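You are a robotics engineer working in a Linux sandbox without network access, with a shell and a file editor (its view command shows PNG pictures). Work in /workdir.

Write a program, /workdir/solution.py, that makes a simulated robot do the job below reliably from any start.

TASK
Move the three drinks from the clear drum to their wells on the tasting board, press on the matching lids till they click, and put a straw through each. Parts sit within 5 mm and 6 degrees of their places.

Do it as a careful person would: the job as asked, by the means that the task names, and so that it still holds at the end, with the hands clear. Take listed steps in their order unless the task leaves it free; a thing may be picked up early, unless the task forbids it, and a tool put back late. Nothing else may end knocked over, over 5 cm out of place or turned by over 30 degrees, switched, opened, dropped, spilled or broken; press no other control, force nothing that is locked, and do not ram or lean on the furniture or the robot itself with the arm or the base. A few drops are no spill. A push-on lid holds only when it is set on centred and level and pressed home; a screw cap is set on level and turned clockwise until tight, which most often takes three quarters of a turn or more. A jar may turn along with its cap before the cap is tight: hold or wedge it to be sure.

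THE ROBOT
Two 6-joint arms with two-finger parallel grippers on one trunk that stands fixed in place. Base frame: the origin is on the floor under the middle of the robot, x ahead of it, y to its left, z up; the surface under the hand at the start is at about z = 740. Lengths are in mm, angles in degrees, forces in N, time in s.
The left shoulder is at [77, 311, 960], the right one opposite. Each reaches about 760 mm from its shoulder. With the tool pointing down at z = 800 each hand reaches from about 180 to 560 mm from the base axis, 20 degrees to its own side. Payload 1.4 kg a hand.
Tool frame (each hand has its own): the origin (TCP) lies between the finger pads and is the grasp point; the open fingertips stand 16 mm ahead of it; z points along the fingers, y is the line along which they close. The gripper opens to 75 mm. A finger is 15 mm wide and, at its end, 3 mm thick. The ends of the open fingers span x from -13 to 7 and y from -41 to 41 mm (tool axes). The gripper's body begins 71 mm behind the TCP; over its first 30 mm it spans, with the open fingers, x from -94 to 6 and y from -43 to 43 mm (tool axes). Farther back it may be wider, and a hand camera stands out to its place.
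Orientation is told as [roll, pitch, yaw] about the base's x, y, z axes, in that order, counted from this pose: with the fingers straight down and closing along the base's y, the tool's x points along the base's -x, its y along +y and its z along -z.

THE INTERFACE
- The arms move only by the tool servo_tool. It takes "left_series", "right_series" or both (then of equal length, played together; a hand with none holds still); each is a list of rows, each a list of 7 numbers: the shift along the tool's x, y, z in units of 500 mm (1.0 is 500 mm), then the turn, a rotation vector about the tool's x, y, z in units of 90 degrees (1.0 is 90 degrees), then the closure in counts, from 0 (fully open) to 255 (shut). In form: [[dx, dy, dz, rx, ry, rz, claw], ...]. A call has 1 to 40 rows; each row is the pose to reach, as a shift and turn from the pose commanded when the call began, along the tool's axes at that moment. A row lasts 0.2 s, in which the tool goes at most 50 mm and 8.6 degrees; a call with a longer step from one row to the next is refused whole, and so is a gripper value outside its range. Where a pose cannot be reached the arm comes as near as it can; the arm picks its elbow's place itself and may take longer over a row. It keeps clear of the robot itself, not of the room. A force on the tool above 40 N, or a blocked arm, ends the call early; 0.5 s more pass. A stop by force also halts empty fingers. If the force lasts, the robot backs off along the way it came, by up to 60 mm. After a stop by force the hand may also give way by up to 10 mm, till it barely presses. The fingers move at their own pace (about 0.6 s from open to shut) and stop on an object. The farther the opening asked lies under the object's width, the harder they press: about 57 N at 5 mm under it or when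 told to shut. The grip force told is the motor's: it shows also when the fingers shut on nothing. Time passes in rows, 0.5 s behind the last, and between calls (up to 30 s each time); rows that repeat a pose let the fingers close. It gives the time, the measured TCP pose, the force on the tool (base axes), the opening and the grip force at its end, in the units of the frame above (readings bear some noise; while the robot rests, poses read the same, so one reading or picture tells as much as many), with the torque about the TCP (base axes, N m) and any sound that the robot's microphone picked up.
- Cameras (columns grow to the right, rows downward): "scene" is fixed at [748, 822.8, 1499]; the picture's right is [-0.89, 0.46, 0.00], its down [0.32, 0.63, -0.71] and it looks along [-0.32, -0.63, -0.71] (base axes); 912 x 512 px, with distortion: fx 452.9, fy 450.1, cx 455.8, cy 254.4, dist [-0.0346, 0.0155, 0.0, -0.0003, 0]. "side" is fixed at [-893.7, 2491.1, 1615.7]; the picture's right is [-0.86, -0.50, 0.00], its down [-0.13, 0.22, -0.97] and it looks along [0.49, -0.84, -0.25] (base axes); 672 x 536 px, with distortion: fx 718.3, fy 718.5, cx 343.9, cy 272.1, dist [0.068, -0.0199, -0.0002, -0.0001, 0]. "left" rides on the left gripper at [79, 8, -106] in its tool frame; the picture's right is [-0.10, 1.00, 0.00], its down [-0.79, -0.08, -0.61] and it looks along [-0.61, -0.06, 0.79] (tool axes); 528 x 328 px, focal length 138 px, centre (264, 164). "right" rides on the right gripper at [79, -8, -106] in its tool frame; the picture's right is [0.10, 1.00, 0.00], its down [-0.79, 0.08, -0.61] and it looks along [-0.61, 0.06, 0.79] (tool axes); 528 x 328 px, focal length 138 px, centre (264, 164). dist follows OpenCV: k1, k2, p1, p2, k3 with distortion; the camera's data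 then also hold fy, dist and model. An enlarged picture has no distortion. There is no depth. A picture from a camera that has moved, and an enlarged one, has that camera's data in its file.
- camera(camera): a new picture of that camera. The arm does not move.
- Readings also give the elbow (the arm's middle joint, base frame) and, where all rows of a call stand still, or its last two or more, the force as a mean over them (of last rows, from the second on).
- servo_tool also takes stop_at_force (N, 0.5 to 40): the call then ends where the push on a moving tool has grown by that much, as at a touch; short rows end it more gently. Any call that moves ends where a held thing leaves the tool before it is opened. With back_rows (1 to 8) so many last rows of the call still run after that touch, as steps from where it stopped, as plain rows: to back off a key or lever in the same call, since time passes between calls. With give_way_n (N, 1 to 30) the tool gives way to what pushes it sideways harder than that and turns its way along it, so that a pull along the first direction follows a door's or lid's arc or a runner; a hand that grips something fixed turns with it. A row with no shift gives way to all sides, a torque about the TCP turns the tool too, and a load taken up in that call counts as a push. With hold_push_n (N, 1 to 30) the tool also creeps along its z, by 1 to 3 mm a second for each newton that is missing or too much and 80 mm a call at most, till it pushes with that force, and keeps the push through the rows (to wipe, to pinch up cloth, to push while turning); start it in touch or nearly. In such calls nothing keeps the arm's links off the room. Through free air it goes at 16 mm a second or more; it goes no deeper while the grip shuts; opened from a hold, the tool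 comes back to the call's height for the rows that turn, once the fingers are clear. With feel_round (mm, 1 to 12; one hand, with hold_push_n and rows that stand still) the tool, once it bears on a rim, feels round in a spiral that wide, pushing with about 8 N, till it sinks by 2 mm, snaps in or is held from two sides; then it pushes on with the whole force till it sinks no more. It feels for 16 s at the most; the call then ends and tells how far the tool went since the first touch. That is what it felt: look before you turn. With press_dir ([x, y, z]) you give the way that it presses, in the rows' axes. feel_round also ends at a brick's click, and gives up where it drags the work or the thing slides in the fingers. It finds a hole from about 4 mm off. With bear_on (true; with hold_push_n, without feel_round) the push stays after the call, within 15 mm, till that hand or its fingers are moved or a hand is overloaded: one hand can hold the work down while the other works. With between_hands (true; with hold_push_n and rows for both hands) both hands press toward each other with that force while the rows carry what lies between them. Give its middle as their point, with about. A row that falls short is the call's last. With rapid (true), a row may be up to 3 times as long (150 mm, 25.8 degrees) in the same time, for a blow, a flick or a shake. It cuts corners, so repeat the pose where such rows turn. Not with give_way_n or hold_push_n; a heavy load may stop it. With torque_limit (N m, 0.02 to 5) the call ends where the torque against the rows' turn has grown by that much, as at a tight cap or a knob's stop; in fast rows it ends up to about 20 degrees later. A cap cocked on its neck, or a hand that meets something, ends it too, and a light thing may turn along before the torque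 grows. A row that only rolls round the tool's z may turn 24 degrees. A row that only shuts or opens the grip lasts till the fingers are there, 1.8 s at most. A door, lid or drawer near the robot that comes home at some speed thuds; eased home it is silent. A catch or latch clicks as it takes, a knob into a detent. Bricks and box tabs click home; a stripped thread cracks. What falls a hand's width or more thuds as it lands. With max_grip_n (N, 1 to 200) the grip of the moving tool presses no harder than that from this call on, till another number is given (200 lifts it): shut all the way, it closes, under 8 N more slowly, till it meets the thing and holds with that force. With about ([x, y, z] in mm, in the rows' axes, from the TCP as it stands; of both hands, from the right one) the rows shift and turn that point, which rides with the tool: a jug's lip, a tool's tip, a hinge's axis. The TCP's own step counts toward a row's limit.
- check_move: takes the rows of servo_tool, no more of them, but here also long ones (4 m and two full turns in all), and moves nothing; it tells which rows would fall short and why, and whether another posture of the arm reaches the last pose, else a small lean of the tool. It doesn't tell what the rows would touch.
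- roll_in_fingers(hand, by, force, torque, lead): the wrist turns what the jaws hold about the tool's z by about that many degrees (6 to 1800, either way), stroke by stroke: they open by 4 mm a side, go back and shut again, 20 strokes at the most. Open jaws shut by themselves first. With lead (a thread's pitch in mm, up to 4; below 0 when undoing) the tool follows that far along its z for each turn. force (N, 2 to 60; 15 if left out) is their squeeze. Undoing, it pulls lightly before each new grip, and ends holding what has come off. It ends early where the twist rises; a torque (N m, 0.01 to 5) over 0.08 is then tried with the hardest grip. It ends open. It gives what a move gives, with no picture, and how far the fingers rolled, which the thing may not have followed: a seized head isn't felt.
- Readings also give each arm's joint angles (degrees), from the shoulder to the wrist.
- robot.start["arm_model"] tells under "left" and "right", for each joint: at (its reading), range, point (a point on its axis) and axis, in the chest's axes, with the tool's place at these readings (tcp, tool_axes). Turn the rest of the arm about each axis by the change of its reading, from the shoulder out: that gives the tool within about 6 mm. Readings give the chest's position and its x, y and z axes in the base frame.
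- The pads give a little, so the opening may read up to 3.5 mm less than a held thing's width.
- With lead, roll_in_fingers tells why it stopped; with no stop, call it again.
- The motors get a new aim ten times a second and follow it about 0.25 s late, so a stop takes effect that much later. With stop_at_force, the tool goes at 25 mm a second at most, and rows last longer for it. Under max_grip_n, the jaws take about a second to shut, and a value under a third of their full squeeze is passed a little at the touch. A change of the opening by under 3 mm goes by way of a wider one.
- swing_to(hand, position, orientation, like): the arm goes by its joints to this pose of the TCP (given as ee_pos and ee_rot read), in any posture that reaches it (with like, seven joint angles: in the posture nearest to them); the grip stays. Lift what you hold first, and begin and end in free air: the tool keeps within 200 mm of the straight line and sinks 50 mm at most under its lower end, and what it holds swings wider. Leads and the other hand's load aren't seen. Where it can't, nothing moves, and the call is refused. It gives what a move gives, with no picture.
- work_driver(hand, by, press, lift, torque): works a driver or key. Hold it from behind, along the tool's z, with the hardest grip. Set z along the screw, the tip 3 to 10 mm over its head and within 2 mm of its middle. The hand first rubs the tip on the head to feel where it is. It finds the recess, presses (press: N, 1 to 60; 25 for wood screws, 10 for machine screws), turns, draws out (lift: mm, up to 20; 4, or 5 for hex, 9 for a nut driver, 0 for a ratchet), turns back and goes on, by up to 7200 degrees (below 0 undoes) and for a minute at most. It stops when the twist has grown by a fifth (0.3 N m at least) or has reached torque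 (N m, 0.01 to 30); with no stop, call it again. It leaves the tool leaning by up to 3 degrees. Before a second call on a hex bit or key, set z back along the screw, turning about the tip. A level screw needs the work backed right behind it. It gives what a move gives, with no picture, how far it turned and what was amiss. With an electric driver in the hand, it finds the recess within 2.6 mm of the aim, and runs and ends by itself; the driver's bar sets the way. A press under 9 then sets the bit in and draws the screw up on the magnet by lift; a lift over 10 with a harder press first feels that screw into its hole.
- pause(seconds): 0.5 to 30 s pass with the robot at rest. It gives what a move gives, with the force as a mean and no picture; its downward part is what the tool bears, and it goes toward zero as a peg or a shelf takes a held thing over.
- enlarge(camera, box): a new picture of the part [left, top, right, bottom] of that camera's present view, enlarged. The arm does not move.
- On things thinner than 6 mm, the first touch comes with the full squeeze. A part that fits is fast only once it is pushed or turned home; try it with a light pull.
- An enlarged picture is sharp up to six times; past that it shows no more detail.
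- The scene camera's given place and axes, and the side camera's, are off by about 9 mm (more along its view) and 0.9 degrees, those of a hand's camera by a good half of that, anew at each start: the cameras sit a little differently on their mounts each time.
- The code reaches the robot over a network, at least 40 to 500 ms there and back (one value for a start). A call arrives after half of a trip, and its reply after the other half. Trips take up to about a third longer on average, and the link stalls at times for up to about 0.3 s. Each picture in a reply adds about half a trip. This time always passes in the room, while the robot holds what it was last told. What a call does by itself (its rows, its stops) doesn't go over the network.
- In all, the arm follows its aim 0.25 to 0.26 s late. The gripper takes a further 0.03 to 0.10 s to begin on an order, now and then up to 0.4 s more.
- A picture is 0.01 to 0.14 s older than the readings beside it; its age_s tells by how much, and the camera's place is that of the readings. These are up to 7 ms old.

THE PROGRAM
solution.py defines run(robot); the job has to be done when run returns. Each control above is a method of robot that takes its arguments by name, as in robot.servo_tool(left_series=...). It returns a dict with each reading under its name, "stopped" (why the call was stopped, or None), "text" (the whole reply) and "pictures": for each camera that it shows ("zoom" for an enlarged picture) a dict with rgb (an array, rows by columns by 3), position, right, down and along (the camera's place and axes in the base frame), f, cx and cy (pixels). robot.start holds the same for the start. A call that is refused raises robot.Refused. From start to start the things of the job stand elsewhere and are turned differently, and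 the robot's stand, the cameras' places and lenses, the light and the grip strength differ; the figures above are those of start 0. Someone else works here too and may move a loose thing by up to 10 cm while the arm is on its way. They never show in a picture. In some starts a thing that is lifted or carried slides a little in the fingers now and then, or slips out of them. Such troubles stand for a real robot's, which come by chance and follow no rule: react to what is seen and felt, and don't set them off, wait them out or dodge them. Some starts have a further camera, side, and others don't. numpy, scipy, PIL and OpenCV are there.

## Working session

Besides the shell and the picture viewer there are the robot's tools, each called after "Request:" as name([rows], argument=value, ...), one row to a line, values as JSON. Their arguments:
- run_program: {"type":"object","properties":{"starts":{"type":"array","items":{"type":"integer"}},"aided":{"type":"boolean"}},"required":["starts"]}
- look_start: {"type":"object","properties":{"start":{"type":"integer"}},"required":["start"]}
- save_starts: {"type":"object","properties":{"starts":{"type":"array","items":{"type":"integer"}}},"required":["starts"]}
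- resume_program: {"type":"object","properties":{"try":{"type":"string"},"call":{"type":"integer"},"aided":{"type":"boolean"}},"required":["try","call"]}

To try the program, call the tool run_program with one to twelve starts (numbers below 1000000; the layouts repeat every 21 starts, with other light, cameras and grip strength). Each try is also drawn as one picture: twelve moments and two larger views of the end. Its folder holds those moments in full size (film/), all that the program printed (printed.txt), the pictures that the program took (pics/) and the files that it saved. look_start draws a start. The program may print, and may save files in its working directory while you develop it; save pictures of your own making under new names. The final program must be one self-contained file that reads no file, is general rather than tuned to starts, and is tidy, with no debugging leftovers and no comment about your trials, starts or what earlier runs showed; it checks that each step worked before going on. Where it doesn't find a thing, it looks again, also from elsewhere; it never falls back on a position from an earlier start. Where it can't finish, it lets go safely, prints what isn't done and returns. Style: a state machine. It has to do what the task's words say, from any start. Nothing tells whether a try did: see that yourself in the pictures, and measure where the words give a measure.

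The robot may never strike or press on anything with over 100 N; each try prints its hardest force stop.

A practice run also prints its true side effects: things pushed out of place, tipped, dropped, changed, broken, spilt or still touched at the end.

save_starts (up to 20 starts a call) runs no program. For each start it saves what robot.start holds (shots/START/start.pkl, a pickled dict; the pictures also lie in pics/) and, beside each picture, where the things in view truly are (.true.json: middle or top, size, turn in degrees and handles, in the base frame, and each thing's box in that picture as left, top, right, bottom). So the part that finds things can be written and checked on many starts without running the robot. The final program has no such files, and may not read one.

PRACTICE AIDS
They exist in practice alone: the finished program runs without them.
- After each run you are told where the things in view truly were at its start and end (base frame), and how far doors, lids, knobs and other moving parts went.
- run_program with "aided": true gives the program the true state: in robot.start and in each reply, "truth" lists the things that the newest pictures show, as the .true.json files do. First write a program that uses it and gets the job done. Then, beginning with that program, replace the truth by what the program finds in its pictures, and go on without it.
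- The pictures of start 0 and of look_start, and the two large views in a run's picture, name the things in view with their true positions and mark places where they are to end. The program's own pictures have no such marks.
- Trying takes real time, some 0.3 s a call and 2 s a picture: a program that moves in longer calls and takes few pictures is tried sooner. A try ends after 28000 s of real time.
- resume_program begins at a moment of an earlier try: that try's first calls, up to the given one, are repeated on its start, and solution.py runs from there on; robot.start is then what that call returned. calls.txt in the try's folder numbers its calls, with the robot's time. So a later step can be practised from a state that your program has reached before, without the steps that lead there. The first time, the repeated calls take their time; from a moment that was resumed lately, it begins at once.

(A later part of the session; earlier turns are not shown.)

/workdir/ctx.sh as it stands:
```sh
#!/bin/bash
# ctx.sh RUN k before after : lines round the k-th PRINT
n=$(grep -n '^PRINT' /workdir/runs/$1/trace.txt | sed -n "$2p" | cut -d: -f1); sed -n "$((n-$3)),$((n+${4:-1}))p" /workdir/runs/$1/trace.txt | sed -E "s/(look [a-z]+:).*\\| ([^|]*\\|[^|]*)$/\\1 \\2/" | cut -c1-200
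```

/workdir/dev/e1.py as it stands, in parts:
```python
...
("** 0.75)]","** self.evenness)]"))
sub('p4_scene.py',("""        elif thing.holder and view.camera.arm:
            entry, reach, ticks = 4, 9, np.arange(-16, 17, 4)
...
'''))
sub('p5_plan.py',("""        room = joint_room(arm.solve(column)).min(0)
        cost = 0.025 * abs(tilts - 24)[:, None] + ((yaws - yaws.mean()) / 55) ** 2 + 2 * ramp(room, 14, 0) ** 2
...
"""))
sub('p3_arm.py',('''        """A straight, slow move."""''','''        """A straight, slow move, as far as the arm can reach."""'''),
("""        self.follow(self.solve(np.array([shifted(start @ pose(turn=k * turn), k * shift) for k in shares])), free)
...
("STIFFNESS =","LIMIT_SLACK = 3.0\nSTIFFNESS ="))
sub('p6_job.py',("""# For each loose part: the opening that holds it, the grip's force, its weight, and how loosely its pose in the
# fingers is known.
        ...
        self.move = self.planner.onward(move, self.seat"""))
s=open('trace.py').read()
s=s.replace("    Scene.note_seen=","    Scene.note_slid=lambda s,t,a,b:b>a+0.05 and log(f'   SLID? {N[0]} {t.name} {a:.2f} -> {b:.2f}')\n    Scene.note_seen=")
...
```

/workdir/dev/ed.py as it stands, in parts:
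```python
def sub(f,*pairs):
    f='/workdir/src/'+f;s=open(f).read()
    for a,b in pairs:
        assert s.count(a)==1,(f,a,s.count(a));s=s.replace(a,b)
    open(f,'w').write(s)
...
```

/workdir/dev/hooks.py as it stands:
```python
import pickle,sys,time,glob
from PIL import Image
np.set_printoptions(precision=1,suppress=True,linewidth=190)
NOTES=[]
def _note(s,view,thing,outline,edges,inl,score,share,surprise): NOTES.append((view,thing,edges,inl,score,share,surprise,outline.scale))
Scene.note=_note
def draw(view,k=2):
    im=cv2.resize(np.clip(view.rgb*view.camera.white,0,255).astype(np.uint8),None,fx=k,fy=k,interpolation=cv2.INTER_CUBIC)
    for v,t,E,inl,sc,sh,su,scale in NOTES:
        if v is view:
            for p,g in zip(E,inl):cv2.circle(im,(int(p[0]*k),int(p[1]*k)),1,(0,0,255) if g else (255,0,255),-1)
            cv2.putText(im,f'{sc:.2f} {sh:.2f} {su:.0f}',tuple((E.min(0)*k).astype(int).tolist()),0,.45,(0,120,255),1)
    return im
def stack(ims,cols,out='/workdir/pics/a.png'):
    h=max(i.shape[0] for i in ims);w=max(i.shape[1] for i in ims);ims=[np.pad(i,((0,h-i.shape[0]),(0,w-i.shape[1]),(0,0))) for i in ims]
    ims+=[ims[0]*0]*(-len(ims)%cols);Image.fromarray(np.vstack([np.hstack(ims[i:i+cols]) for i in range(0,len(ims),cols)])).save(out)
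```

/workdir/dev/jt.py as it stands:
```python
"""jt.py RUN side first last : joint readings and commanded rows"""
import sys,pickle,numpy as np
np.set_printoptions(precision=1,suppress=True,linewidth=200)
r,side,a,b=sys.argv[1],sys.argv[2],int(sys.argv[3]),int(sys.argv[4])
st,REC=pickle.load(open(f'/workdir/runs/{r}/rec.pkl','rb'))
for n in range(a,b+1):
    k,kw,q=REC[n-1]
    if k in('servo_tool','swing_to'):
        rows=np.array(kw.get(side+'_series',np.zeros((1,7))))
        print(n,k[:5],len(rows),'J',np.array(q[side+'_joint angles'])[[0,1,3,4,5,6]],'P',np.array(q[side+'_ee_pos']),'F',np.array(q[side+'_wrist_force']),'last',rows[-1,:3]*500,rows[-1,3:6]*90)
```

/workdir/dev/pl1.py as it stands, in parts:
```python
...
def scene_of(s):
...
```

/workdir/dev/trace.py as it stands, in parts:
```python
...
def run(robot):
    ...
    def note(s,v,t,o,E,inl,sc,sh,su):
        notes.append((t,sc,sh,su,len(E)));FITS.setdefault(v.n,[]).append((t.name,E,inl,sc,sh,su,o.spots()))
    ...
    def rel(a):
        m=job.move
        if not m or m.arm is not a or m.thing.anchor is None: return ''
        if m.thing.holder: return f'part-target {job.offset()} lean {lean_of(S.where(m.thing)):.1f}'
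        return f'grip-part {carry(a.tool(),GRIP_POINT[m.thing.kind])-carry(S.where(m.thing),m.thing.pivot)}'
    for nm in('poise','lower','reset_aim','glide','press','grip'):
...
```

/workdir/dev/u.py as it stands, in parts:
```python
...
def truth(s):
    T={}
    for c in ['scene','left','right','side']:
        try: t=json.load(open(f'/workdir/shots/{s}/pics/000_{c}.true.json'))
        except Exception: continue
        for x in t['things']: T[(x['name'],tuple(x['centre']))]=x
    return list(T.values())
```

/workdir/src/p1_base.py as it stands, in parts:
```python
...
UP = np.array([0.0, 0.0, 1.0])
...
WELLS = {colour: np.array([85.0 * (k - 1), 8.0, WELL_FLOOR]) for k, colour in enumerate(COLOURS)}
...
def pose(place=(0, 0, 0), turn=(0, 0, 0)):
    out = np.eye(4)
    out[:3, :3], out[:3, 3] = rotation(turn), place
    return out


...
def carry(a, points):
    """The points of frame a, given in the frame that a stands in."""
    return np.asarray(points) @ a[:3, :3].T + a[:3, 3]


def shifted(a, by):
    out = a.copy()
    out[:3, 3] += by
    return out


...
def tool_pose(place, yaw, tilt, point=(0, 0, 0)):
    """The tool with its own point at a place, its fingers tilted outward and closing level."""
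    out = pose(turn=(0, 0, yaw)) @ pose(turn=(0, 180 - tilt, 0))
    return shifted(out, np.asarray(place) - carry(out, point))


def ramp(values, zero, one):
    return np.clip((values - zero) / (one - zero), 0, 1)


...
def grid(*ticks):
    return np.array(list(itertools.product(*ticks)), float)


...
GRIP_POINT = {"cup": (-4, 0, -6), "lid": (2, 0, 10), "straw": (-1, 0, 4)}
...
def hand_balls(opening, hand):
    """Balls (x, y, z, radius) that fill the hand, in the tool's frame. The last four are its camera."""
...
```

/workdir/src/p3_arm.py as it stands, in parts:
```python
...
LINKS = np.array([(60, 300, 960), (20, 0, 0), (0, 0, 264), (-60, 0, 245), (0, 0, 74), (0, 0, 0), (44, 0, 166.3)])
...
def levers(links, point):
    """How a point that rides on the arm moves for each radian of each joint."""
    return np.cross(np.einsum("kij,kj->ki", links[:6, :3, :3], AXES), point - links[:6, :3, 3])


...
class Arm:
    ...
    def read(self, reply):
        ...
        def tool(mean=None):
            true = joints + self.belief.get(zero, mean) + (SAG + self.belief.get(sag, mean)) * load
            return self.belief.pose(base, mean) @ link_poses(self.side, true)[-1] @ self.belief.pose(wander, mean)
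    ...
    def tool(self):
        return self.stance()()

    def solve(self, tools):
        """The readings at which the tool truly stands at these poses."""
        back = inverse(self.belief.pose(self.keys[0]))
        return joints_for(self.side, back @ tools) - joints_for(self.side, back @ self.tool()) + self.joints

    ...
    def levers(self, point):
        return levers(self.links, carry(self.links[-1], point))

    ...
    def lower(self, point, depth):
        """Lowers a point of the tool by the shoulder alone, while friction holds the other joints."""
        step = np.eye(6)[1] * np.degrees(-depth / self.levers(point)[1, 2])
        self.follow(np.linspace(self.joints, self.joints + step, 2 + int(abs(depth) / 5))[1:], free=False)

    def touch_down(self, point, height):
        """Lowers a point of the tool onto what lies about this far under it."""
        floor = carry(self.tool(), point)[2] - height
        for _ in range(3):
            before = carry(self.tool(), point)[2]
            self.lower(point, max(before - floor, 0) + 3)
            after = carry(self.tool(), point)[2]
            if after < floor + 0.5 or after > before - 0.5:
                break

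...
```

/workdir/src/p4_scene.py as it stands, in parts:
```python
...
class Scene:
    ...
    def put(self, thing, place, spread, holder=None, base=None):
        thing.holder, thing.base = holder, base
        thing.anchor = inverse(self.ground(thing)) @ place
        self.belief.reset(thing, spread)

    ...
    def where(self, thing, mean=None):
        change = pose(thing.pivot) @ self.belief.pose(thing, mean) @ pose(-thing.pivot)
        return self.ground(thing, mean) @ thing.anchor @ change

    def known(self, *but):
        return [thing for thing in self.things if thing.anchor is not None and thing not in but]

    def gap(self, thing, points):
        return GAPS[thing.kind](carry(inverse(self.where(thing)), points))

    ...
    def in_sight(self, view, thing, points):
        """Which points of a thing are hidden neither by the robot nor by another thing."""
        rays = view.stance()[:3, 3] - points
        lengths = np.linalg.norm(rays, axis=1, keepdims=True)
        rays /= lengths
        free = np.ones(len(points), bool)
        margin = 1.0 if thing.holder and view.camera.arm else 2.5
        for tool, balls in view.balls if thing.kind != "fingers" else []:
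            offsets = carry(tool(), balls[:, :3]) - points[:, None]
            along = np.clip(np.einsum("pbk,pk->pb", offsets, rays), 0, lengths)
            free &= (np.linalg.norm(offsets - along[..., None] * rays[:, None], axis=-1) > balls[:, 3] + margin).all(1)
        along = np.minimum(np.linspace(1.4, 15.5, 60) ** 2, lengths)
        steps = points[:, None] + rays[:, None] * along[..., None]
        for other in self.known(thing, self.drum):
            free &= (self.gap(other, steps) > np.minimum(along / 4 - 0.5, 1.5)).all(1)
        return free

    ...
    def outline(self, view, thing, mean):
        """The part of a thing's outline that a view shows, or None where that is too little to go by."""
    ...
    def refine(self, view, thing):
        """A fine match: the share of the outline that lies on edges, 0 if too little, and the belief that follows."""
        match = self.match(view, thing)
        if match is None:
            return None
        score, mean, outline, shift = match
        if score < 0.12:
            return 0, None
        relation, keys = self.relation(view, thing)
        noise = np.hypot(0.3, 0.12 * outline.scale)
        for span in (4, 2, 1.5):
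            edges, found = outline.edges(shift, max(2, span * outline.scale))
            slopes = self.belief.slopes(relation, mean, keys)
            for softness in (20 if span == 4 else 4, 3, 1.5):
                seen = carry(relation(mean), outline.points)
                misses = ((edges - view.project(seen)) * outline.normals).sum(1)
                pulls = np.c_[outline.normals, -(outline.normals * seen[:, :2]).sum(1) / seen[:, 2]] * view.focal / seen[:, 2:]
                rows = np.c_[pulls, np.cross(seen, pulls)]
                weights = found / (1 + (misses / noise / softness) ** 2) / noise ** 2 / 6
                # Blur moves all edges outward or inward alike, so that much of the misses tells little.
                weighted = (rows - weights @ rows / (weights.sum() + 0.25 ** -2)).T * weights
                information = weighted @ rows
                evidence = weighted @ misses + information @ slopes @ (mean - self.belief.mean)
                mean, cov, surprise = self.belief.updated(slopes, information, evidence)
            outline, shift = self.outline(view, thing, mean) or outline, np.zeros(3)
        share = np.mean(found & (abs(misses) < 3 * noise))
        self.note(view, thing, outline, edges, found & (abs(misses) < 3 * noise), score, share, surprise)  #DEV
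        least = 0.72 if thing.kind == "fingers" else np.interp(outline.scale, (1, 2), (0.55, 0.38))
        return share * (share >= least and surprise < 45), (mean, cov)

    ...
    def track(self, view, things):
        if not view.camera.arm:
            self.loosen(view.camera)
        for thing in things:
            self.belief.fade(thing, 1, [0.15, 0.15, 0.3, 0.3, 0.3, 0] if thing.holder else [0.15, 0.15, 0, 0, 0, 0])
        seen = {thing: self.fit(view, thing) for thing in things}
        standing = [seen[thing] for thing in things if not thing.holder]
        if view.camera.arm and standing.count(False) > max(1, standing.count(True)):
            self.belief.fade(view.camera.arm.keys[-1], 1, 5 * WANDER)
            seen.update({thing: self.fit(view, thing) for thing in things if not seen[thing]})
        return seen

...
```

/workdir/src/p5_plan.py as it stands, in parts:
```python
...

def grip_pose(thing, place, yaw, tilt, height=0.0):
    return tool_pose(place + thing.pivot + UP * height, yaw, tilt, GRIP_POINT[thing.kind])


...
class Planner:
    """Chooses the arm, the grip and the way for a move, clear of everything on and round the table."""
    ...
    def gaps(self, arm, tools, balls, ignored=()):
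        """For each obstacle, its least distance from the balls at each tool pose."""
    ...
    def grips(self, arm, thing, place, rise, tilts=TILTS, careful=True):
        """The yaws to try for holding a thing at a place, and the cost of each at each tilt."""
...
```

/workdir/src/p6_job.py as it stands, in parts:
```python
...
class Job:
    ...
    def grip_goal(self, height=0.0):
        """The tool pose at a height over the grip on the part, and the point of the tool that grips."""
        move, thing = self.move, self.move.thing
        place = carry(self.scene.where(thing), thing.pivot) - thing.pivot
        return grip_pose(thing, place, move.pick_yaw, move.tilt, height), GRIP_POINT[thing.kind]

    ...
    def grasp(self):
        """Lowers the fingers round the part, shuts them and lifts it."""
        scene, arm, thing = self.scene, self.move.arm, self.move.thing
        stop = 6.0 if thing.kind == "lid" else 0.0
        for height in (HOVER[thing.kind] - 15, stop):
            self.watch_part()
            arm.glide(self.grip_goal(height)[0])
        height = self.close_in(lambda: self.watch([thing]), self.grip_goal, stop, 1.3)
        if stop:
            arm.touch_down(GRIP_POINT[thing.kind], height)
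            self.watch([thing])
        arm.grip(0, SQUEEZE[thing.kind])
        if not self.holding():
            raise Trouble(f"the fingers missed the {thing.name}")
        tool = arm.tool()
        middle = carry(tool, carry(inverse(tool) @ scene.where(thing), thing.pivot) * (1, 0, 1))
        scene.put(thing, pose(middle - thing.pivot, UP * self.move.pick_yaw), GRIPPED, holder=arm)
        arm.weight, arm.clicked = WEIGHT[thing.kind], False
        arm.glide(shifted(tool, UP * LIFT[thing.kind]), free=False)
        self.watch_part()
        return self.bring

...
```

```bash
cd /workdir && sed -i 's/| cut -c1-190/| sed -E "s\/(look [a-z]+:).*\\\\| ([^|]*\\\\|[^|]*)$\/\\\\1 \\\\2\/" | cut -c1-200/' ctx.sh && ./ctx.sh 025_start3 1 14 2;  ./ctx.sh 025_start55 1 8 22
```

```text
ENTER call 239 t 347.6 
  240 look right: lime cup True 0.72 0.75 2 n73 err[-5.4  2.9 -0.2] tilt 0.1/0 | green lid True 0.92 0.99 0 n94 err[-6.1  2.7  0.1] tilt 0.9/1 
  241 look scene: lime cup True 0.74 0.67 1 n87 err[-5.6  2.8  0. ] tilt 0.1/0 | green lid True 0.98 0.97 1 n70 err[-6.   2.7 -0.2] tilt 1.0/1 
  250 poise False part-target [ 2.   0.2 12.8] lean 1.2 w 31.0
  251 look right: lime cup True 0.73 0.76 0 n74 err[-5.6  3.   0.1] tilt 0.1/0 | green lid True 0.94 1.00 0 n94 err[-6.4  2.2 -0.5] tilt 1.2/1 
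  252 look scene: lime cup True 0.77 0.72 0 n82 err[-5.6  3.   0.1] tilt 0.1/0 | green lid True 0.99 0.96 0 n70 err[-6.3  2.3 -0.7] tilt 1.1/1 
  254 poise False part-target [ 1.8  0.7 13.9] lean 0.8 w 31.0
  255 look right: lime cup True 0.74 0.79 2 n72 err[-5.3  2.9  0.1] tilt 0.1/0 | green lid True 0.95 0.99 0 n94 err[-6.4  1.9 -0.3] tilt 0.9/1 
  256 look scene: lime cup True 0.78 0.70 0 n81 err[-5.4  2.9  0.1] tilt 0.1/0 | green lid True 1.00 0.96 2 n71 err[-6.3  2.  -0.7] tilt 0.8/1 
  256 poise True part-target [ 1.3  1.1 13.2] lean 0.8 w 31.0
  257 lower  part-target [0.8 0.7 9. ] lean 0.4 w 31.0
  258 lower  part-target [ 1.9  2.1 10.2] lean 0.6 w 31.0
  259 look right: lime cup True 0.77 0.79 0 n70 err[-5.6  3.2  0.1] tilt 0.1/0 | green lid True 0.93 0.96 1 n94 err[-5.5  2.4 -0.1] tilt 0.7/1 
  260 look scene: lime cup True 0.80 0.74 0 n78 err[-5.5  3.1  0.1] tilt 0.1/0 | green lid True 1.00 0.93 0 n70 err[-5.6  2.4  0. ] tilt 0.6/1 
PRINT enter: the green lid has not found its way in
   trouble pics 261 262
RECOVER call 262 t 371.2 
  272 poise False part-target [ 2.   0.9 16.8] lean 1.1 w 31.3
  273 look left: orange cup True 0.38 0.70 0 n63 err[-3.1  0.3  0.6] tilt 0.2/0 | orange lid True 0.75 0.86 0 n93 err[-2.8  0.1  0.2] tilt 1.5/1 
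   SLID? 274 orange lid 0.56 -> 0.79
  274 look scene: orange cup True 0.45 0.82 0 n66 err[-3.2  0.2  0.6] tilt 0.1/0 | orange lid True 0.69 0.56 4 n57 err[-3.5  0.3 -3.2] tilt 8.8/1 
  276 poise False part-target [ 2.7 -0.6 15.3] lean 1.2 w 31.3
  277 look left: orange cup True 0.35 0.71 0 n59 err[-3.1  0.1  0.7] tilt 0.2/0 | orange lid True 0.60 0.56 13 n77 err[-4.4 -0.1 -1.5] tilt 1.3/7 
   SLID? 278 orange lid 0.44 -> 0.68
  278 look scene: orange cup True 0.42 0.79 0 n67 err[-3.1  0.1  0.7] tilt 0.2/0 | orange lid True 0.65 0.44 3 n57 err[-5.6  0.3 -6. ] tilt 9.1/7 
PRINT enter: the left hand cannot reach that pose
   trouble pics 279 280
RECOVER call 280 t 391.8 
  281 glide  part-target [ 3.5 -0.4 26.7] lean 9.3 w 31.3
   SLID? 282 orange lid 0.39 -> 0.75
  282 look left: orange lid True 0.54 0.39 10 n79 err[-2.2  0.4 -1. ] tilt 4.8/7 
  283 look scene: orange lid True 0.59 0.67 2 n57 err[-2.7  0.1 -0.5] tilt 5.4/7 
REDIRECT call 283 t 395.7 
BRING call 283 t 395.7 
  284 travel left [558.4 200.3 881.3] part-target [ 0.9  1.1 26. ] lean 0.2 w 31.3
  286 look left:  (3 ok)
  286 look scene:  (1 ok)
ENTER call 286 t 398.9 
  287 look left: orange cup True 0.36 0.68 0 n73 err[-3.2  0.3  0.7] tilt 0.2/0 | orange lid True 0.77 0.87 0 n91 err[-3.   0.8 -0.8] tilt 0.2/1 
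  288 look scene: orange cup True 0.38 0.75 0 n72 err[-3.1  0.2  0.7] tilt 0.2/0 | orange lid True 0.56 0.61 1 n57 err[-3.2  0.8 -0.6] tilt 0.4/1 
  290 poise False part-target [ 2.9 -0.5 14.8] lean 1.0 w 31.3
  291 look left: orange cup True 0.40 0.72 0 n64 err[-3.2  0.1  0.7] tilt 0.2/0 | orange lid True 0.75 0.81 0 n93 err[-3.2 -0.  -0.6] tilt 1.1/0 
   SLID? 292 orange lid 0.68 -> 0.86
  292 look scene: orange cup True 0.45 0.82 0 n67 err[-3.2  0.1  0.7] tilt 0.2/0 | orange lid True 0.72 0.68 2 n56 err[-4.2  0.3 -3.7] tilt 8.3/0 
  294 poise False part-target [ 3.1 -1.1 15.8] lean 1.5 w 31.3
   SLID? 295 orange lid 0.59 -> 0.73
  295 look left: orange cup True 0.32 0.67 0 n60 err[-3.2  0.1  0.7] tilt 0.2/0 | orange lid True 0.60 0.59 17 n80 err[-2.2 -0.3 -1.5] tilt 4.0/7 
  296 look scene: orange cup True 0.42 0.80 0 n70 err[-3.2  0.1  0.7] tilt 0.2/0 | orange lid True 0.57 0.70 4 n56 err[-2.9 -0.2 -0.7] tilt 5.4/7 
```

```bash
cd /workdir && python3 dev/pic.py w460 025_start55:273,274,277,292 025_start53:86 025_start47:21; grep -A1 'SLID?' runs/025_start{3,47,50,53,54}/trace.txt -h | sed -E 's/(look [a-z]+:).*\| /\1 /' | grep -v '^--'; python3 dev/jt.py 025_start3 right 242 258
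```

```text
   SLID? 499 straw 0.50 -> 0.93
  499 look right: straw True 0.53 0.50 1 n68 err[-4.1  1.4 -0.7] tilt 3.3/4 
   SLID? 507 straw 0.79 -> 1.00
  507 look right: straw True 0.86 0.79 0 n43 err[0.6 0.9 0.5] tilt 5.4/1 
   SLID? 341 straw 0.82 -> 0.98
  341 look left: straw True 0.91 0.82 0 n44 err[ 1.4 -1.1  0.3] tilt 4.0/1 
   SLID? 383 straw 0.61 -> 0.91
  383 look left: straw True 0.93 0.61 0 n46 err[ 2.2 -2.8 -0.6] tilt 4.9/1 
   SLID? 443 straw 0.82 -> 0.96
  443 look right: straw True 0.89 0.82 0 n45 err[-1.9  5.   0.6] tilt 3.0/1 
   SLID? 84 orange cup 0.78 -> 0.90
  84 look left: orange cup True 0.38 0.78 15 n108 err[-5.8  5.9 -0.3] tilt 2.4/3 
   SLID? 371 straw 0.78 -> 1.00
  371 look left: straw True 0.84 0.78 0 n45 err[-2.2  2.4  0.7] tilt 4.6/1 
   SLID? 441 straw 0.83 -> 0.98
  441 look left: straw True 0.93 0.83 0 n47 err[-2.7  2.1  0.7] tilt 4.4/1 
   SLID? 86 orange cup 0.00 -> 0.87
  86 look left: orange cup True 0.40 0.81 78 n109 err[-10.3   4.2  -0.8] tilt 1.8/2 
   SLID? 398 straw 0.81 -> 0.96
  398 look right: straw True 0.94 0.81 0 n47 err[-7.8  6.  -0.3] tilt 3.8/0 
242 servo 7 J [ 9.3 49.7 61.4 31.9 93.1  0.7] P [ 634.5 -213.9  880. ] F [ 0.6  0.  -1.4] last [ 0.9 -0.9  7.9] [-0.2 -1.7  0.3]
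243 servo 3 J [ 9.4 49.8 61.4 31.9 93.4  0.7] P [ 634.5 -213.8  880. ] F [-0.7  0.6 -1.5] last [1.4 1.2 1.5] [-0.2  0.  -0.1]
244 servo 3 J [ 9.5 49.7 61.2 32.  93.4  0.7] P [ 634.8 -213.   881.8] F [7.9 0.8 0.9] last [0.3 0.2 0.3] [ 0.3  0.  -0.1]
245 servo 3 J [ 9.6 49.6 61.4 32.3 93.6  0.7] P [ 632.8 -213.8  880.6] F [-1.7 -0.8 -1.5] last [-1.6  0.8 -1.3] [-0.  -0.2 -0. ]
246 servo 3 J [ 9.6 49.6 61.3 31.9 94.1  0.7] P [ 635.1 -214.5  882. ] F [ 0.8  0.8 -0.8] last [ 2.3 -0.1 -0.4] [ 0.1  0.5 -0.1]
247 servo 3 J [ 9.5 49.6 61.3 32.1 94.4  0.7] P [ 634.7 -216.   882. ] F [ 2.6  0.7 -0.9] last [-2.6 -1.2  0. ] [ 0.4 -0.6  0. ]
248 servo 3 J [ 9.5 49.6 61.4 32.  94.3  0.7] P [ 634.7 -216.1  881.8] F [-0.1  0.3 -1.2] last [ 0.8 -1.7 -0.1] [0.4 0.2 0. ]
249 servo 3 J [ 9.4 49.6 61.3 32.  94.2  0.7] P [ 634.8 -216.2  882.1] F [1.9 0.1 0. ] last [0.2 0.1 0.2] [-0.1  0.   0. ]
250 servo 3 J [ 9.5 49.6 61.4 32.  93.8  0.7] P [ 634.3 -214.8  881.8] F [-0.2  0.3 -0.7] last [-0.5 -0.5 -0.2] [-0.1 -0.1  0. ]
253 servo 3 J [ 9.4 49.5 61.3 32.1 93.4  0.7] P [ 634.7 -214.   882.2] F [3.1 0.6 0.4] last [0.7 1.9 0.1] [-0.4  0.1 -0. ]
254 servo 3 J [ 9.4 49.5 61.3 32.3 93.1  0.7] P [ 633.7 -213.3  881.9] F [ 1.8  0.1 -1.3] last [-0.8  0.4 -0.6] [-0.4 -0.   0. ]
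257 servo 7 J [ 9.4 50.  61.3 32.2 93.1  0.7] P [ 633.4 -214.   877.9] F [-8.5 -1.8 -2.6] last [9.5 1.2 8.3] [-0.3  1.4 -0.1]
258 servo 6 J [ 9.5 50.  61.  32.2 93.1  0.7] P [ 634.  -212.5  878.7] F [-1.3 -0.8 -0.1] last [-0.1 -0.3  0.3] [ 0.  -0.1  0. ]
```

View /workdir/pics/a.png

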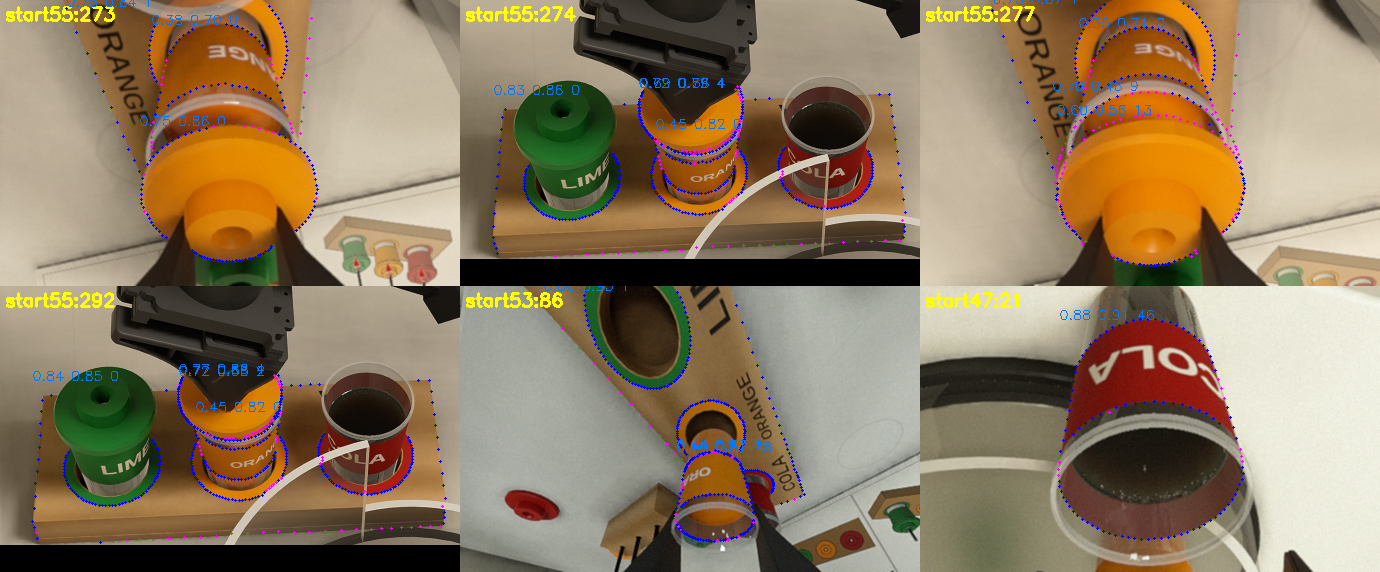

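```bash
cd /workdir && python3 dev/pic.py w690 g0.6 025_start47:383,341; grep -B3 -A3 'SLID? 383' runs/025_start47/trace.txt | sed -E 's/(look [a-z]+:).*\| /\1 /'
```

```text
  381 look scene: straw True 0.81 0.95 0 n59 err[-4.4  0.7  0.3] tilt 1.7/2 
  381 poise True part-target [  2.3  -1.4 107.7] lean 1.7 w 5.2
  382 lower  part-target [-2.7  0.9 86.9] lean 1.2 w 5.2
   SLID? 383 straw 0.61 -> 0.91
  383 look left: straw True 0.93 0.61 0 n46 err[ 2.2 -2.8 -0.6] tilt 4.9/1 
  384 look scene: straw True 0.79 0.97 3 n36 err[-4.2  0.3 -0.7] tilt 1.3/1 
SINK call 384 t 560.2 
```

View /workdir/pics/a.png

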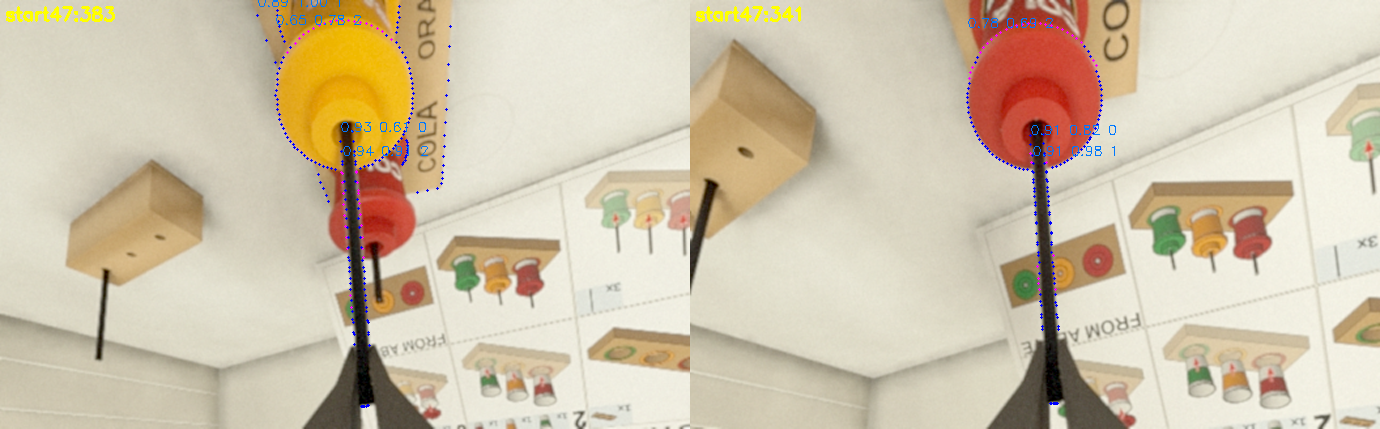

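```bash
cd /workdir/dev && cat > e2.py <<'EOF'
from ed import *
sub('p4_scene.py',
("""        noise = np.hypot(0.3, 0.12 * outline.scale)
""","""        noise, blur, blur_doubt = np.hypot(0.3, 0.12 * outline.scale), 0.0, 1.0 if thing.kind == "straw" else 0.25
"""),
("""                weights = found / (1 + (misses / noise / softness) ** 2) / noise ** 2 / 6
""","""                weights = found / (1 + ((misses - blur) / noise / softness) ** 2) / noise ** 2 / 6
"""),
("""                weighted = (rows - weights @ rows / (weights.sum() + 0.25 ** -2)).T * weights
""","""                common = weights / (weights.sum() + blur_doubt ** -2)
                blur, weighted = common @ misses, (rows - common @ rows).T * weights
"""),
("""        share = np.mean(found & (abs(misses) < 3 * noise))
        self.note(view, thing, outline, edges, found & (abs(misses) < 3 * noise), score""",
"""        share = np.mean(found & (abs(misses - blur) < 3 * noise))
        self.note(view, thing, outline, edges, found & (abs(misses - blur) < 3 * noise), score"""),
('''        """Which points of a thing are hidden neither by the robot nor by another thing."""''',
'''        """Which points of a thing are neither hidden by the robot or another thing, nor lost against the juice."""'''),
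("""        steps = points[:, None] + rays[:, None] * along[..., None]
        for other in self.known(thing, self.drum):
            free &= (self.gap(other, steps) > np.minimum(along / 4 - 0.5, 1.5)).all(1)
""","""        steps = rays[:, None] * along[..., None]
        for other in self.known(thing, self.drum):
            free &= (self.gap(other, points[:, None] + steps) > np.minimum(along / 4 - 0.5, 1.5)).all(1)
            if thing.holder and thing.colour == other.colour == "orange" and other.kind == "cup":
                free &= (self.gap(other, points[:, None] - steps) > 0).all(1)
"""),
("standing.count(False) > max(1, standing.count(True))","standing.count(False) > standing.count(True)"))
sub('p3_arm.py',("""        for _ in range(3):
            before = carry(self.tool(), point)[2]
            self.lower(point, max(before - floor, 0) + 3)
""","""        for count in range(3):
            before = carry(self.tool(), point)[2]
            self.lower(point, max(before - floor, 0) + 3 - count * np.radians(0.5) * self.levers(point)[1, 2])
"""))
EOF
python3 e2.py && cd .. && ./build.sh
```

```text
1583 solution.py
```

```bash
cd /workdir && OMP_NUM_THREADS=1 python3 dev/pl1.py 17 && ls shots/17/pics && python3 - <<'EOF'
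import sys;sys.path.insert(0,'dev');import u
for t in u.truth(17): print(t['name'],t['centre'],t['yaw'])
from PIL import Image
import glob
a=Image.open(glob.glob('shots/17/pics/*scene.png')[0]);b=Image.open(glob.glob('shots/17/pics/*left.png')[0])
o=Image.new('RGB',(1400,520));o.paste(a.crop((280,100,640,360)).resize((720,520),Image.LANCZOS),(0,0));o.paste(b.resize((680,422),Image.LANCZOS),(720,0));o.save('pics/a.png')
EOF
```

```text
17 cr R36 0.6 | cg R72 3.9 | NO cup ['orange'] | lr R30 2.1 | lo R24 1.2 | lg R12 2.6 | sr R42 1.1 | so R30 0.4 | sg R24 0.0 3
000_left.json
000_left.png
000_left.true.json
000_right.json
000_right.png
000_right.true.json
000_scene.json
000_scene.png
000_scene.true.json
000_side.json
000_side.png
000_side.true.json
tasting board [550.0, -225.0, 755.0] -131.0
cola taster cup [557.0, 4.0, 783.0] -120.0
black steel straw [385.0, -364.0, 816.0] -135.0
orange taster cup [744.0, -44.0, 797.0] 135.0
black steel straw [354.0, -396.0, 816.0] -135.0
lime taster cup [701.0, 38.0, 797.0] -138.0
black steel straw [322.0, -428.0, 816.0] -135.0
red taster lid [444.0, -448.0, 750.0] -71.0
orange taster lid [452.0, -94.0, 750.0] 142.0
green taster lid [226.0, -389.0, 750.0] -109.0
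tasting leaflet [727.0, -392.0, 873.0] -133.0
```

View /workdir/pics/a.png

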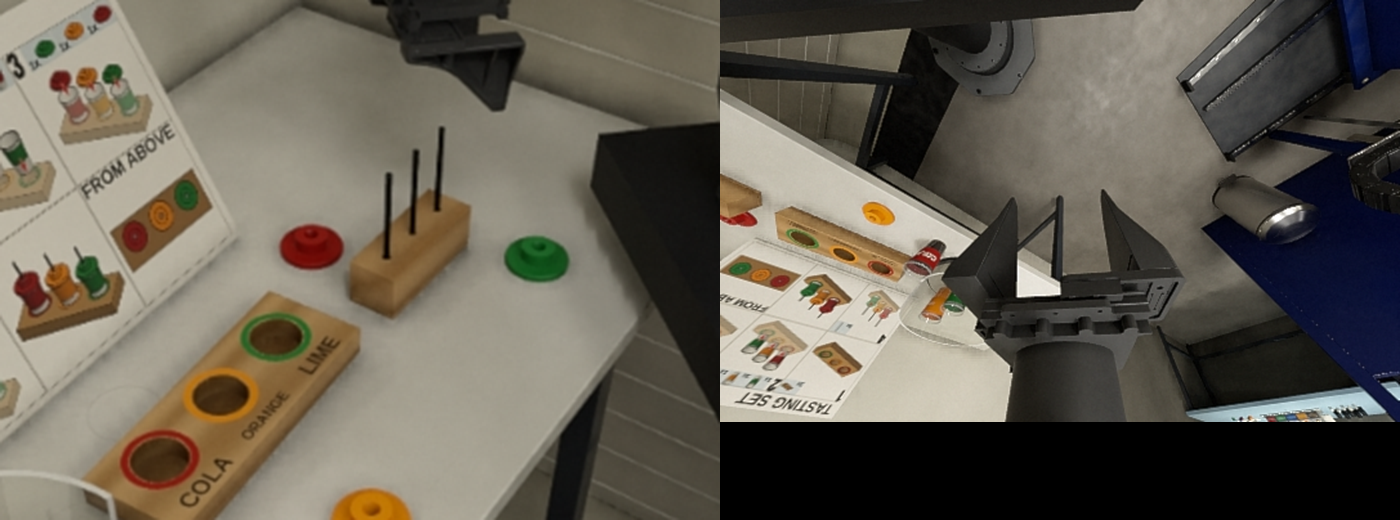

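```bash
cd /workdir/dev && cat > e3.py <<'EOF'
from ed import *
sub('p5_plan.py',("""def grip_pose(thing, place, yaw, tilt, height=0.0):
    return tool_pose(place + thing.pivot + UP * height, yaw, tilt, GRIP_POINT[thing.kind])
""",'''def grip_point(thing, tilt):
    """The point of the tool that grips. Fingers that lie nearly level take a cup near their tips, to reach farther."""
    return GRIP_POINT[thing.kind] + UP * 14 * ramp(tilt, 54, 72) * (thing.kind == "cup")


def grip_pose(thing, place, yaw, tilt, height=0.0):
    return tool_pose(place + thing.pivot + UP * height, yaw, tilt, grip_point(thing, tilt))
'''))
sub('p6_job.py',("move.tilt, height), GRIP_POINT[thing.kind]","move.tilt, height), grip_point(thing, move.tilt)"),
("arm.touch_down(GRIP_POINT[thing.kind], height)","arm.touch_down(self.grip_goal()[1], height)"))
s=open('trace.py').read().replace("GRIP_POINT[m.thing.kind]","grip_point(m.thing,m.tilt)");open('trace.py','w').write(s)
EOF
python3 e3.py && cd .. && cat > dev/l17.py <<'EOF'
import sys;sys.path.insert(0,'/workdir/dev')
from pl1 import *
np.set_printoptions(precision=1,suppress=True,linewidth=200)
S=scene_of(17);P=Planner(S);t=S.cups['orange'];src=S.where(t)[:3,3]
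for c in('red','green'):S.put(S.cups[c],pose(carry(S.where(S.board),WELLS[c])),np.zeros(6))
for arm in S.arms:
    o=src-LINKS[0]*(1,arm.side,1);y=np.degrees(np.arctan2(o[1],o[0]))
    for tilt in(54,60,66,72,78):
      for sw in (0,) if arm.side>0 else (0,-26,-39):
        g=grip_pose(t,src,y+sw,tilt);col=np.array([shifted(g,UP*h) for h in(0,18,35,53)])
        print(arm.name,tilt,sw,arm.solve(g),arm.solve(col)[:,2],P.gaps(arm,col,hand_balls(75,arm.side),[t]).min(0))
EOF
OMP_NUM_THREADS=1 python3 dev/l17.py;  OMP_NUM_THREADS=1 python3 dev/pl1.py 17 3
```

```text
left 54 0 [-26.7  84.6  12.8  27.2   0.    0. ] [12.8 12.8 12.8 12.8] [-8.5 -3.9 -3.9  4.5]
left 60 0 [-26.7  86.1  12.8  19.8   0.    0. ] [12.8 12.8 12.8 12.8] [-8.2 -2.4 -1.   8.1]
left 66 0 [-26.7  87.9  12.8  11.9   0.    0. ] [12.8 12.8 12.8 12.8] [-10.7  -0.8   0.9  11.3]
left 72 0 [-26.7  90.1  12.8   3.7   0.    0. ] [12.8 12.8 12.8 12.8] [-23.9  -5.9   2.7  13.8]
left 78 0 [-26.7  85.6  27.6 -12.6   0.    0. ] [27.6 28.8 29.  28.1] [-23.2 -20.6  -4.2  13.7]
right 54 0 [20.5 84.4 12.8 27.5  0.   0. ] [12.8 12.8 12.8 12.8] [-13.6  -9.9  -2.1   5.9]
right 54 -26 [24.7 84.1 12.8 31.8 24.  18.9] [12.8 12.8 12.8 12.8] [-15.3  -8.4  -3.4   4. ]
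right 54 -39 [26.4 83.7 12.8 37.9 34.8 30.3] [12.8 12.8 12.8 12.8] [-13.4  -4.9  -4.2   4.1]
right 60 0 [20.5 85.9 12.8 20.   0.   0. ] [12.8 12.8 12.8 12.8] [-13.  -11.   -1.3   8.8]
right 60 -26 [25.5 85.5 12.8 24.3 26.5 16.7] [12.8 12.8 12.8 12.8] [-15.9  -8.2  -1.9   7.6]
right 60 -39 [27.5 85.1 12.8 30.5 38.5 27.3] [12.8 12.8 12.8 12.8] [-13.7  -4.4  -1.8   7.8]
right 66 0 [20.5 75.8 37.5 -0.6  0.   0. ] [37.5 36.6 35.  32.4] [-11.9 -11.9  -1.1  11.3]
right 66 -26 [26.3 87.4 12.8 16.1 28.7 14.1] [12.8 12.8 12.8 12.8] [-16.2  -8.9  -0.8  10.6]
right 66 -39 [28.5 86.9 12.8 22.1 41.9 23.6] [12.8 12.8 12.8 12.8] [-14.4  -4.4  -0.1  10.8]
right 72 0 [ 20.5  71.2  51.8 -16.3   0.    0. ] [51.8 51.7 51.2 50.3] [-15.4 -10.3  -1.   10.2]
right 72 -26 [27.  79.3 34.2 -3.8 30.7 11.1] [34.2 33.9 32.9 30.9] [-15.  -10.6  -0.2  12.8]
right 72 -39 [29.5 89.2 12.8 12.6 45.  18.9] [12.8 12.8 12.8 12.8] [-19.1  -6.6   1.2  13.2]
right 78 0 [ 20.5  71.1  57.9 -28.4   0.    0. ] [57.9 58.4 58.4 58.1] [-24.3 -10.2  -1.5  10.6]
right 78 -26 [ 27.5  77.7  43.5 -18.3  32.1   7.7] [43.5 44.  44.  43.5] [-17.5 -12.3  -0.4  13.2]
right 78 -39 [30.1 92.  12.8  1.7 47.2 13.3] [12.8 12.8 12.8 12.8] [-21.2 -13.7  -1.5  13.5]
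17 cr R36 0.6 | cg L72 3.0 | NO cup ['orange'] | lr R30 2.1 | lo R24 1.2 | lg R12 2.6 | sr R42 1.1 | so R30 0.4 | sg R24 0.0 4
3 cg R36 0.6 | co R36 0.6 | cr* L72 6.5 | cr R18 0.5 | lg R36 2.5 | lo R42 2.6 | lr R42 3.5 | sg R48 1.3 | so R30 0.6 | sr R24 0.0 5
```

```bash
cd /workdir && cat > dev/l17b.py <<'EOF'
exec(open('/workdir/dev/l17.py').read().split('for arm in S.arms:')[0])
for arm in S.arms:
  o=src-LINKS[0]*(1,arm.side,1);y=np.degrees(np.arctan2(o[1],o[0]))
  for pt in((-4,0,8),(-1,0,8),(0,0,10),(1,0,11)):
   for op in(75,68):
    G=grid(np.arange(54,86,1.),np.arange(-44,30,4.))
    T=np.array([tool_pose(src+t.pivot,y+sw,tl,pt) for tl,sw in G]);J=arm.solve(T);B=hand_balls(op,arm.side)
    C=np.einsum('...ij,bj->...bi',T[:,:3,:3],B[:,:3])+T[:,None,:3,3];g=S.gap(S.drum,C)-B[:,3]
    out=''
    for e in(24,30):
      s=np.where(J[:,2]>e,g.min(1),-99);k=s.argmax();out+=f' | e{e} {G[k]} gap {s[k]:.1f} ball {B[g[k].argmin()]}'
    print(arm.name,pt,op,out)
EOF
OMP_NUM_THREADS=1 python3 dev/l17b.py; grep -n 'GRASP' runs/025_start3/trace.txt | head -4;  python3 dev/pic.py w690 025_start3:8,10
```

```text
left (-4, 0, 8) 75  | e24 [80. -8.] gap -4.8 ball [  88.    9. -120.   20.] | e30 [81. -8.] gap -4.8 ball [  88.    9. -120.   20.]
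left (-4, 0, 8) 68  | e24 [80. -8.] gap -4.8 ball [  88.    9. -120.   20.] | e30 [81. -8.] gap -4.8 ball [  88.    9. -120.   20.]
left (-1, 0, 8) 75  | e24 [ 81. -12.] gap -1.9 ball [  88.    9. -120.   20.] | e30 [82. -8.] gap -4.3 ball [  88.    9. -120.   20.]
left (-1, 0, 8) 68  | e24 [ 81. -12.] gap -1.9 ball [  88.    9. -120.   20.] | e30 [82. -8.] gap -4.3 ball [  88.    9. -120.   20.]
left (0, 0, 10) 75  | e24 [ 81. -12.] gap -0.6 ball [  88.    9. -120.   20.] | e30 [ 82. -12.] gap -3.1 ball [  88.    9. -120.   20.]
left (0, 0, 10) 68  | e24 [ 81. -12.] gap -0.6 ball [  88.    9. -120.   20.] | e30 [ 82. -12.] gap -3.1 ball [  88.    9. -120.   20.]
left (1, 0, 11) 75  | e24 [ 81. -12.] gap -0.6 ball [  88.    9. -120.   20.] | e30 [ 82. -12.] gap -1.9 ball [  88.    9. -120.   20.]
left (1, 0, 11) 68  | e24 [ 81. -12.] gap -0.6 ball [  88.    9. -120.   20.] | e30 [ 82. -12.] gap -1.9 ball [  88.    9. -120.   20.]
right (-4, 0, 8) 75  | e24 [83. 24.] gap -7.1 ball [ -5.5  49.5 -60.   12. ] | e30 [83. 24.] gap -7.1 ball [ -5.5  49.5 -60.   12. ]
right (-4, 0, 8) 68  | e24 [69.  4.] gap -7.5 ball [  1.2 -39.3 -18.    5.3] | e30 [69.  4.] gap -7.5 ball [  1.2 -39.3 -18.    5.3]
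right (-1, 0, 8) 75  | e24 [84. 24.] gap -7.0 ball [ -9.  36. -81.  18.] | e30 [84. 24.] gap -7.0 ball [ -9.  36. -81.  18.]
right (-1, 0, 8) 68  | e24 [69.  8.] gap -7.4 ball [  1.2 -39.3 -18.    5.3] | e30 [69.  8.] gap -7.4 ball [  1.2 -39.3 -18.    5.3]
right (0, 0, 10) 75  | e24 [69. 12.] gap -6.5 ball [-14.8 -42.8 -18.    5.3] | e30 [69. 12.] gap -6.5 ball [-14.8 -42.8 -18.    5.3]
right (0, 0, 10) 68  | e24 [62.  4.] gap -7.1 ball [  1.2 -39.3 -18.    5.3] | e30 [65.  0.] gap -7.2 ball [-10.2 -41.1 -27.    7.1]
right (1, 0, 11) 75  | e24 [70. 16.] gap -5.9 ball [ -6.8 -42.8 -18.    5.3] | e30 [70. 16.] gap -5.9 ball [ -6.8 -42.8 -18.    5.3]
right (1, 0, 11) 68  | e24 [65.  0.] gap -6.9 ball [  1.2 -39.3 -18.    5.3] | e30 [65.  0.] gap -6.9 ball [  1.2 -39.3 -18.    5.3]
33:GRASP call 21 t 44.3 
82:GRASP call 70 t 111.8 
136:GRASP call 144 t 197.8 
171:GRASP call 178 t 254.9 Traceback (most recent call last):
  File "/workdir/dev/pic.py", line 11, in <module>
    im=cv2.imdecode(REC[int(n)-1][2]['pictures']['zoom']['rgb'],1);im=(255*(im/255)**G).astype(np.uint8);k=W/im.shape[1];im=cv2.resize(im,None,fx=W/im.shape[1],fy=W/im.shape[1],interpolation=cv2.INTER_CUBIC);cv2.putText(im,r[4:]+':'+n,(5,20),0,.6,(255,255,0),2);ims.append(im)
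                    ~~~~~~~~~~~~~~~~~~~~~~~~~~~~^^^^^^^^
KeyError: 'zoom'
```

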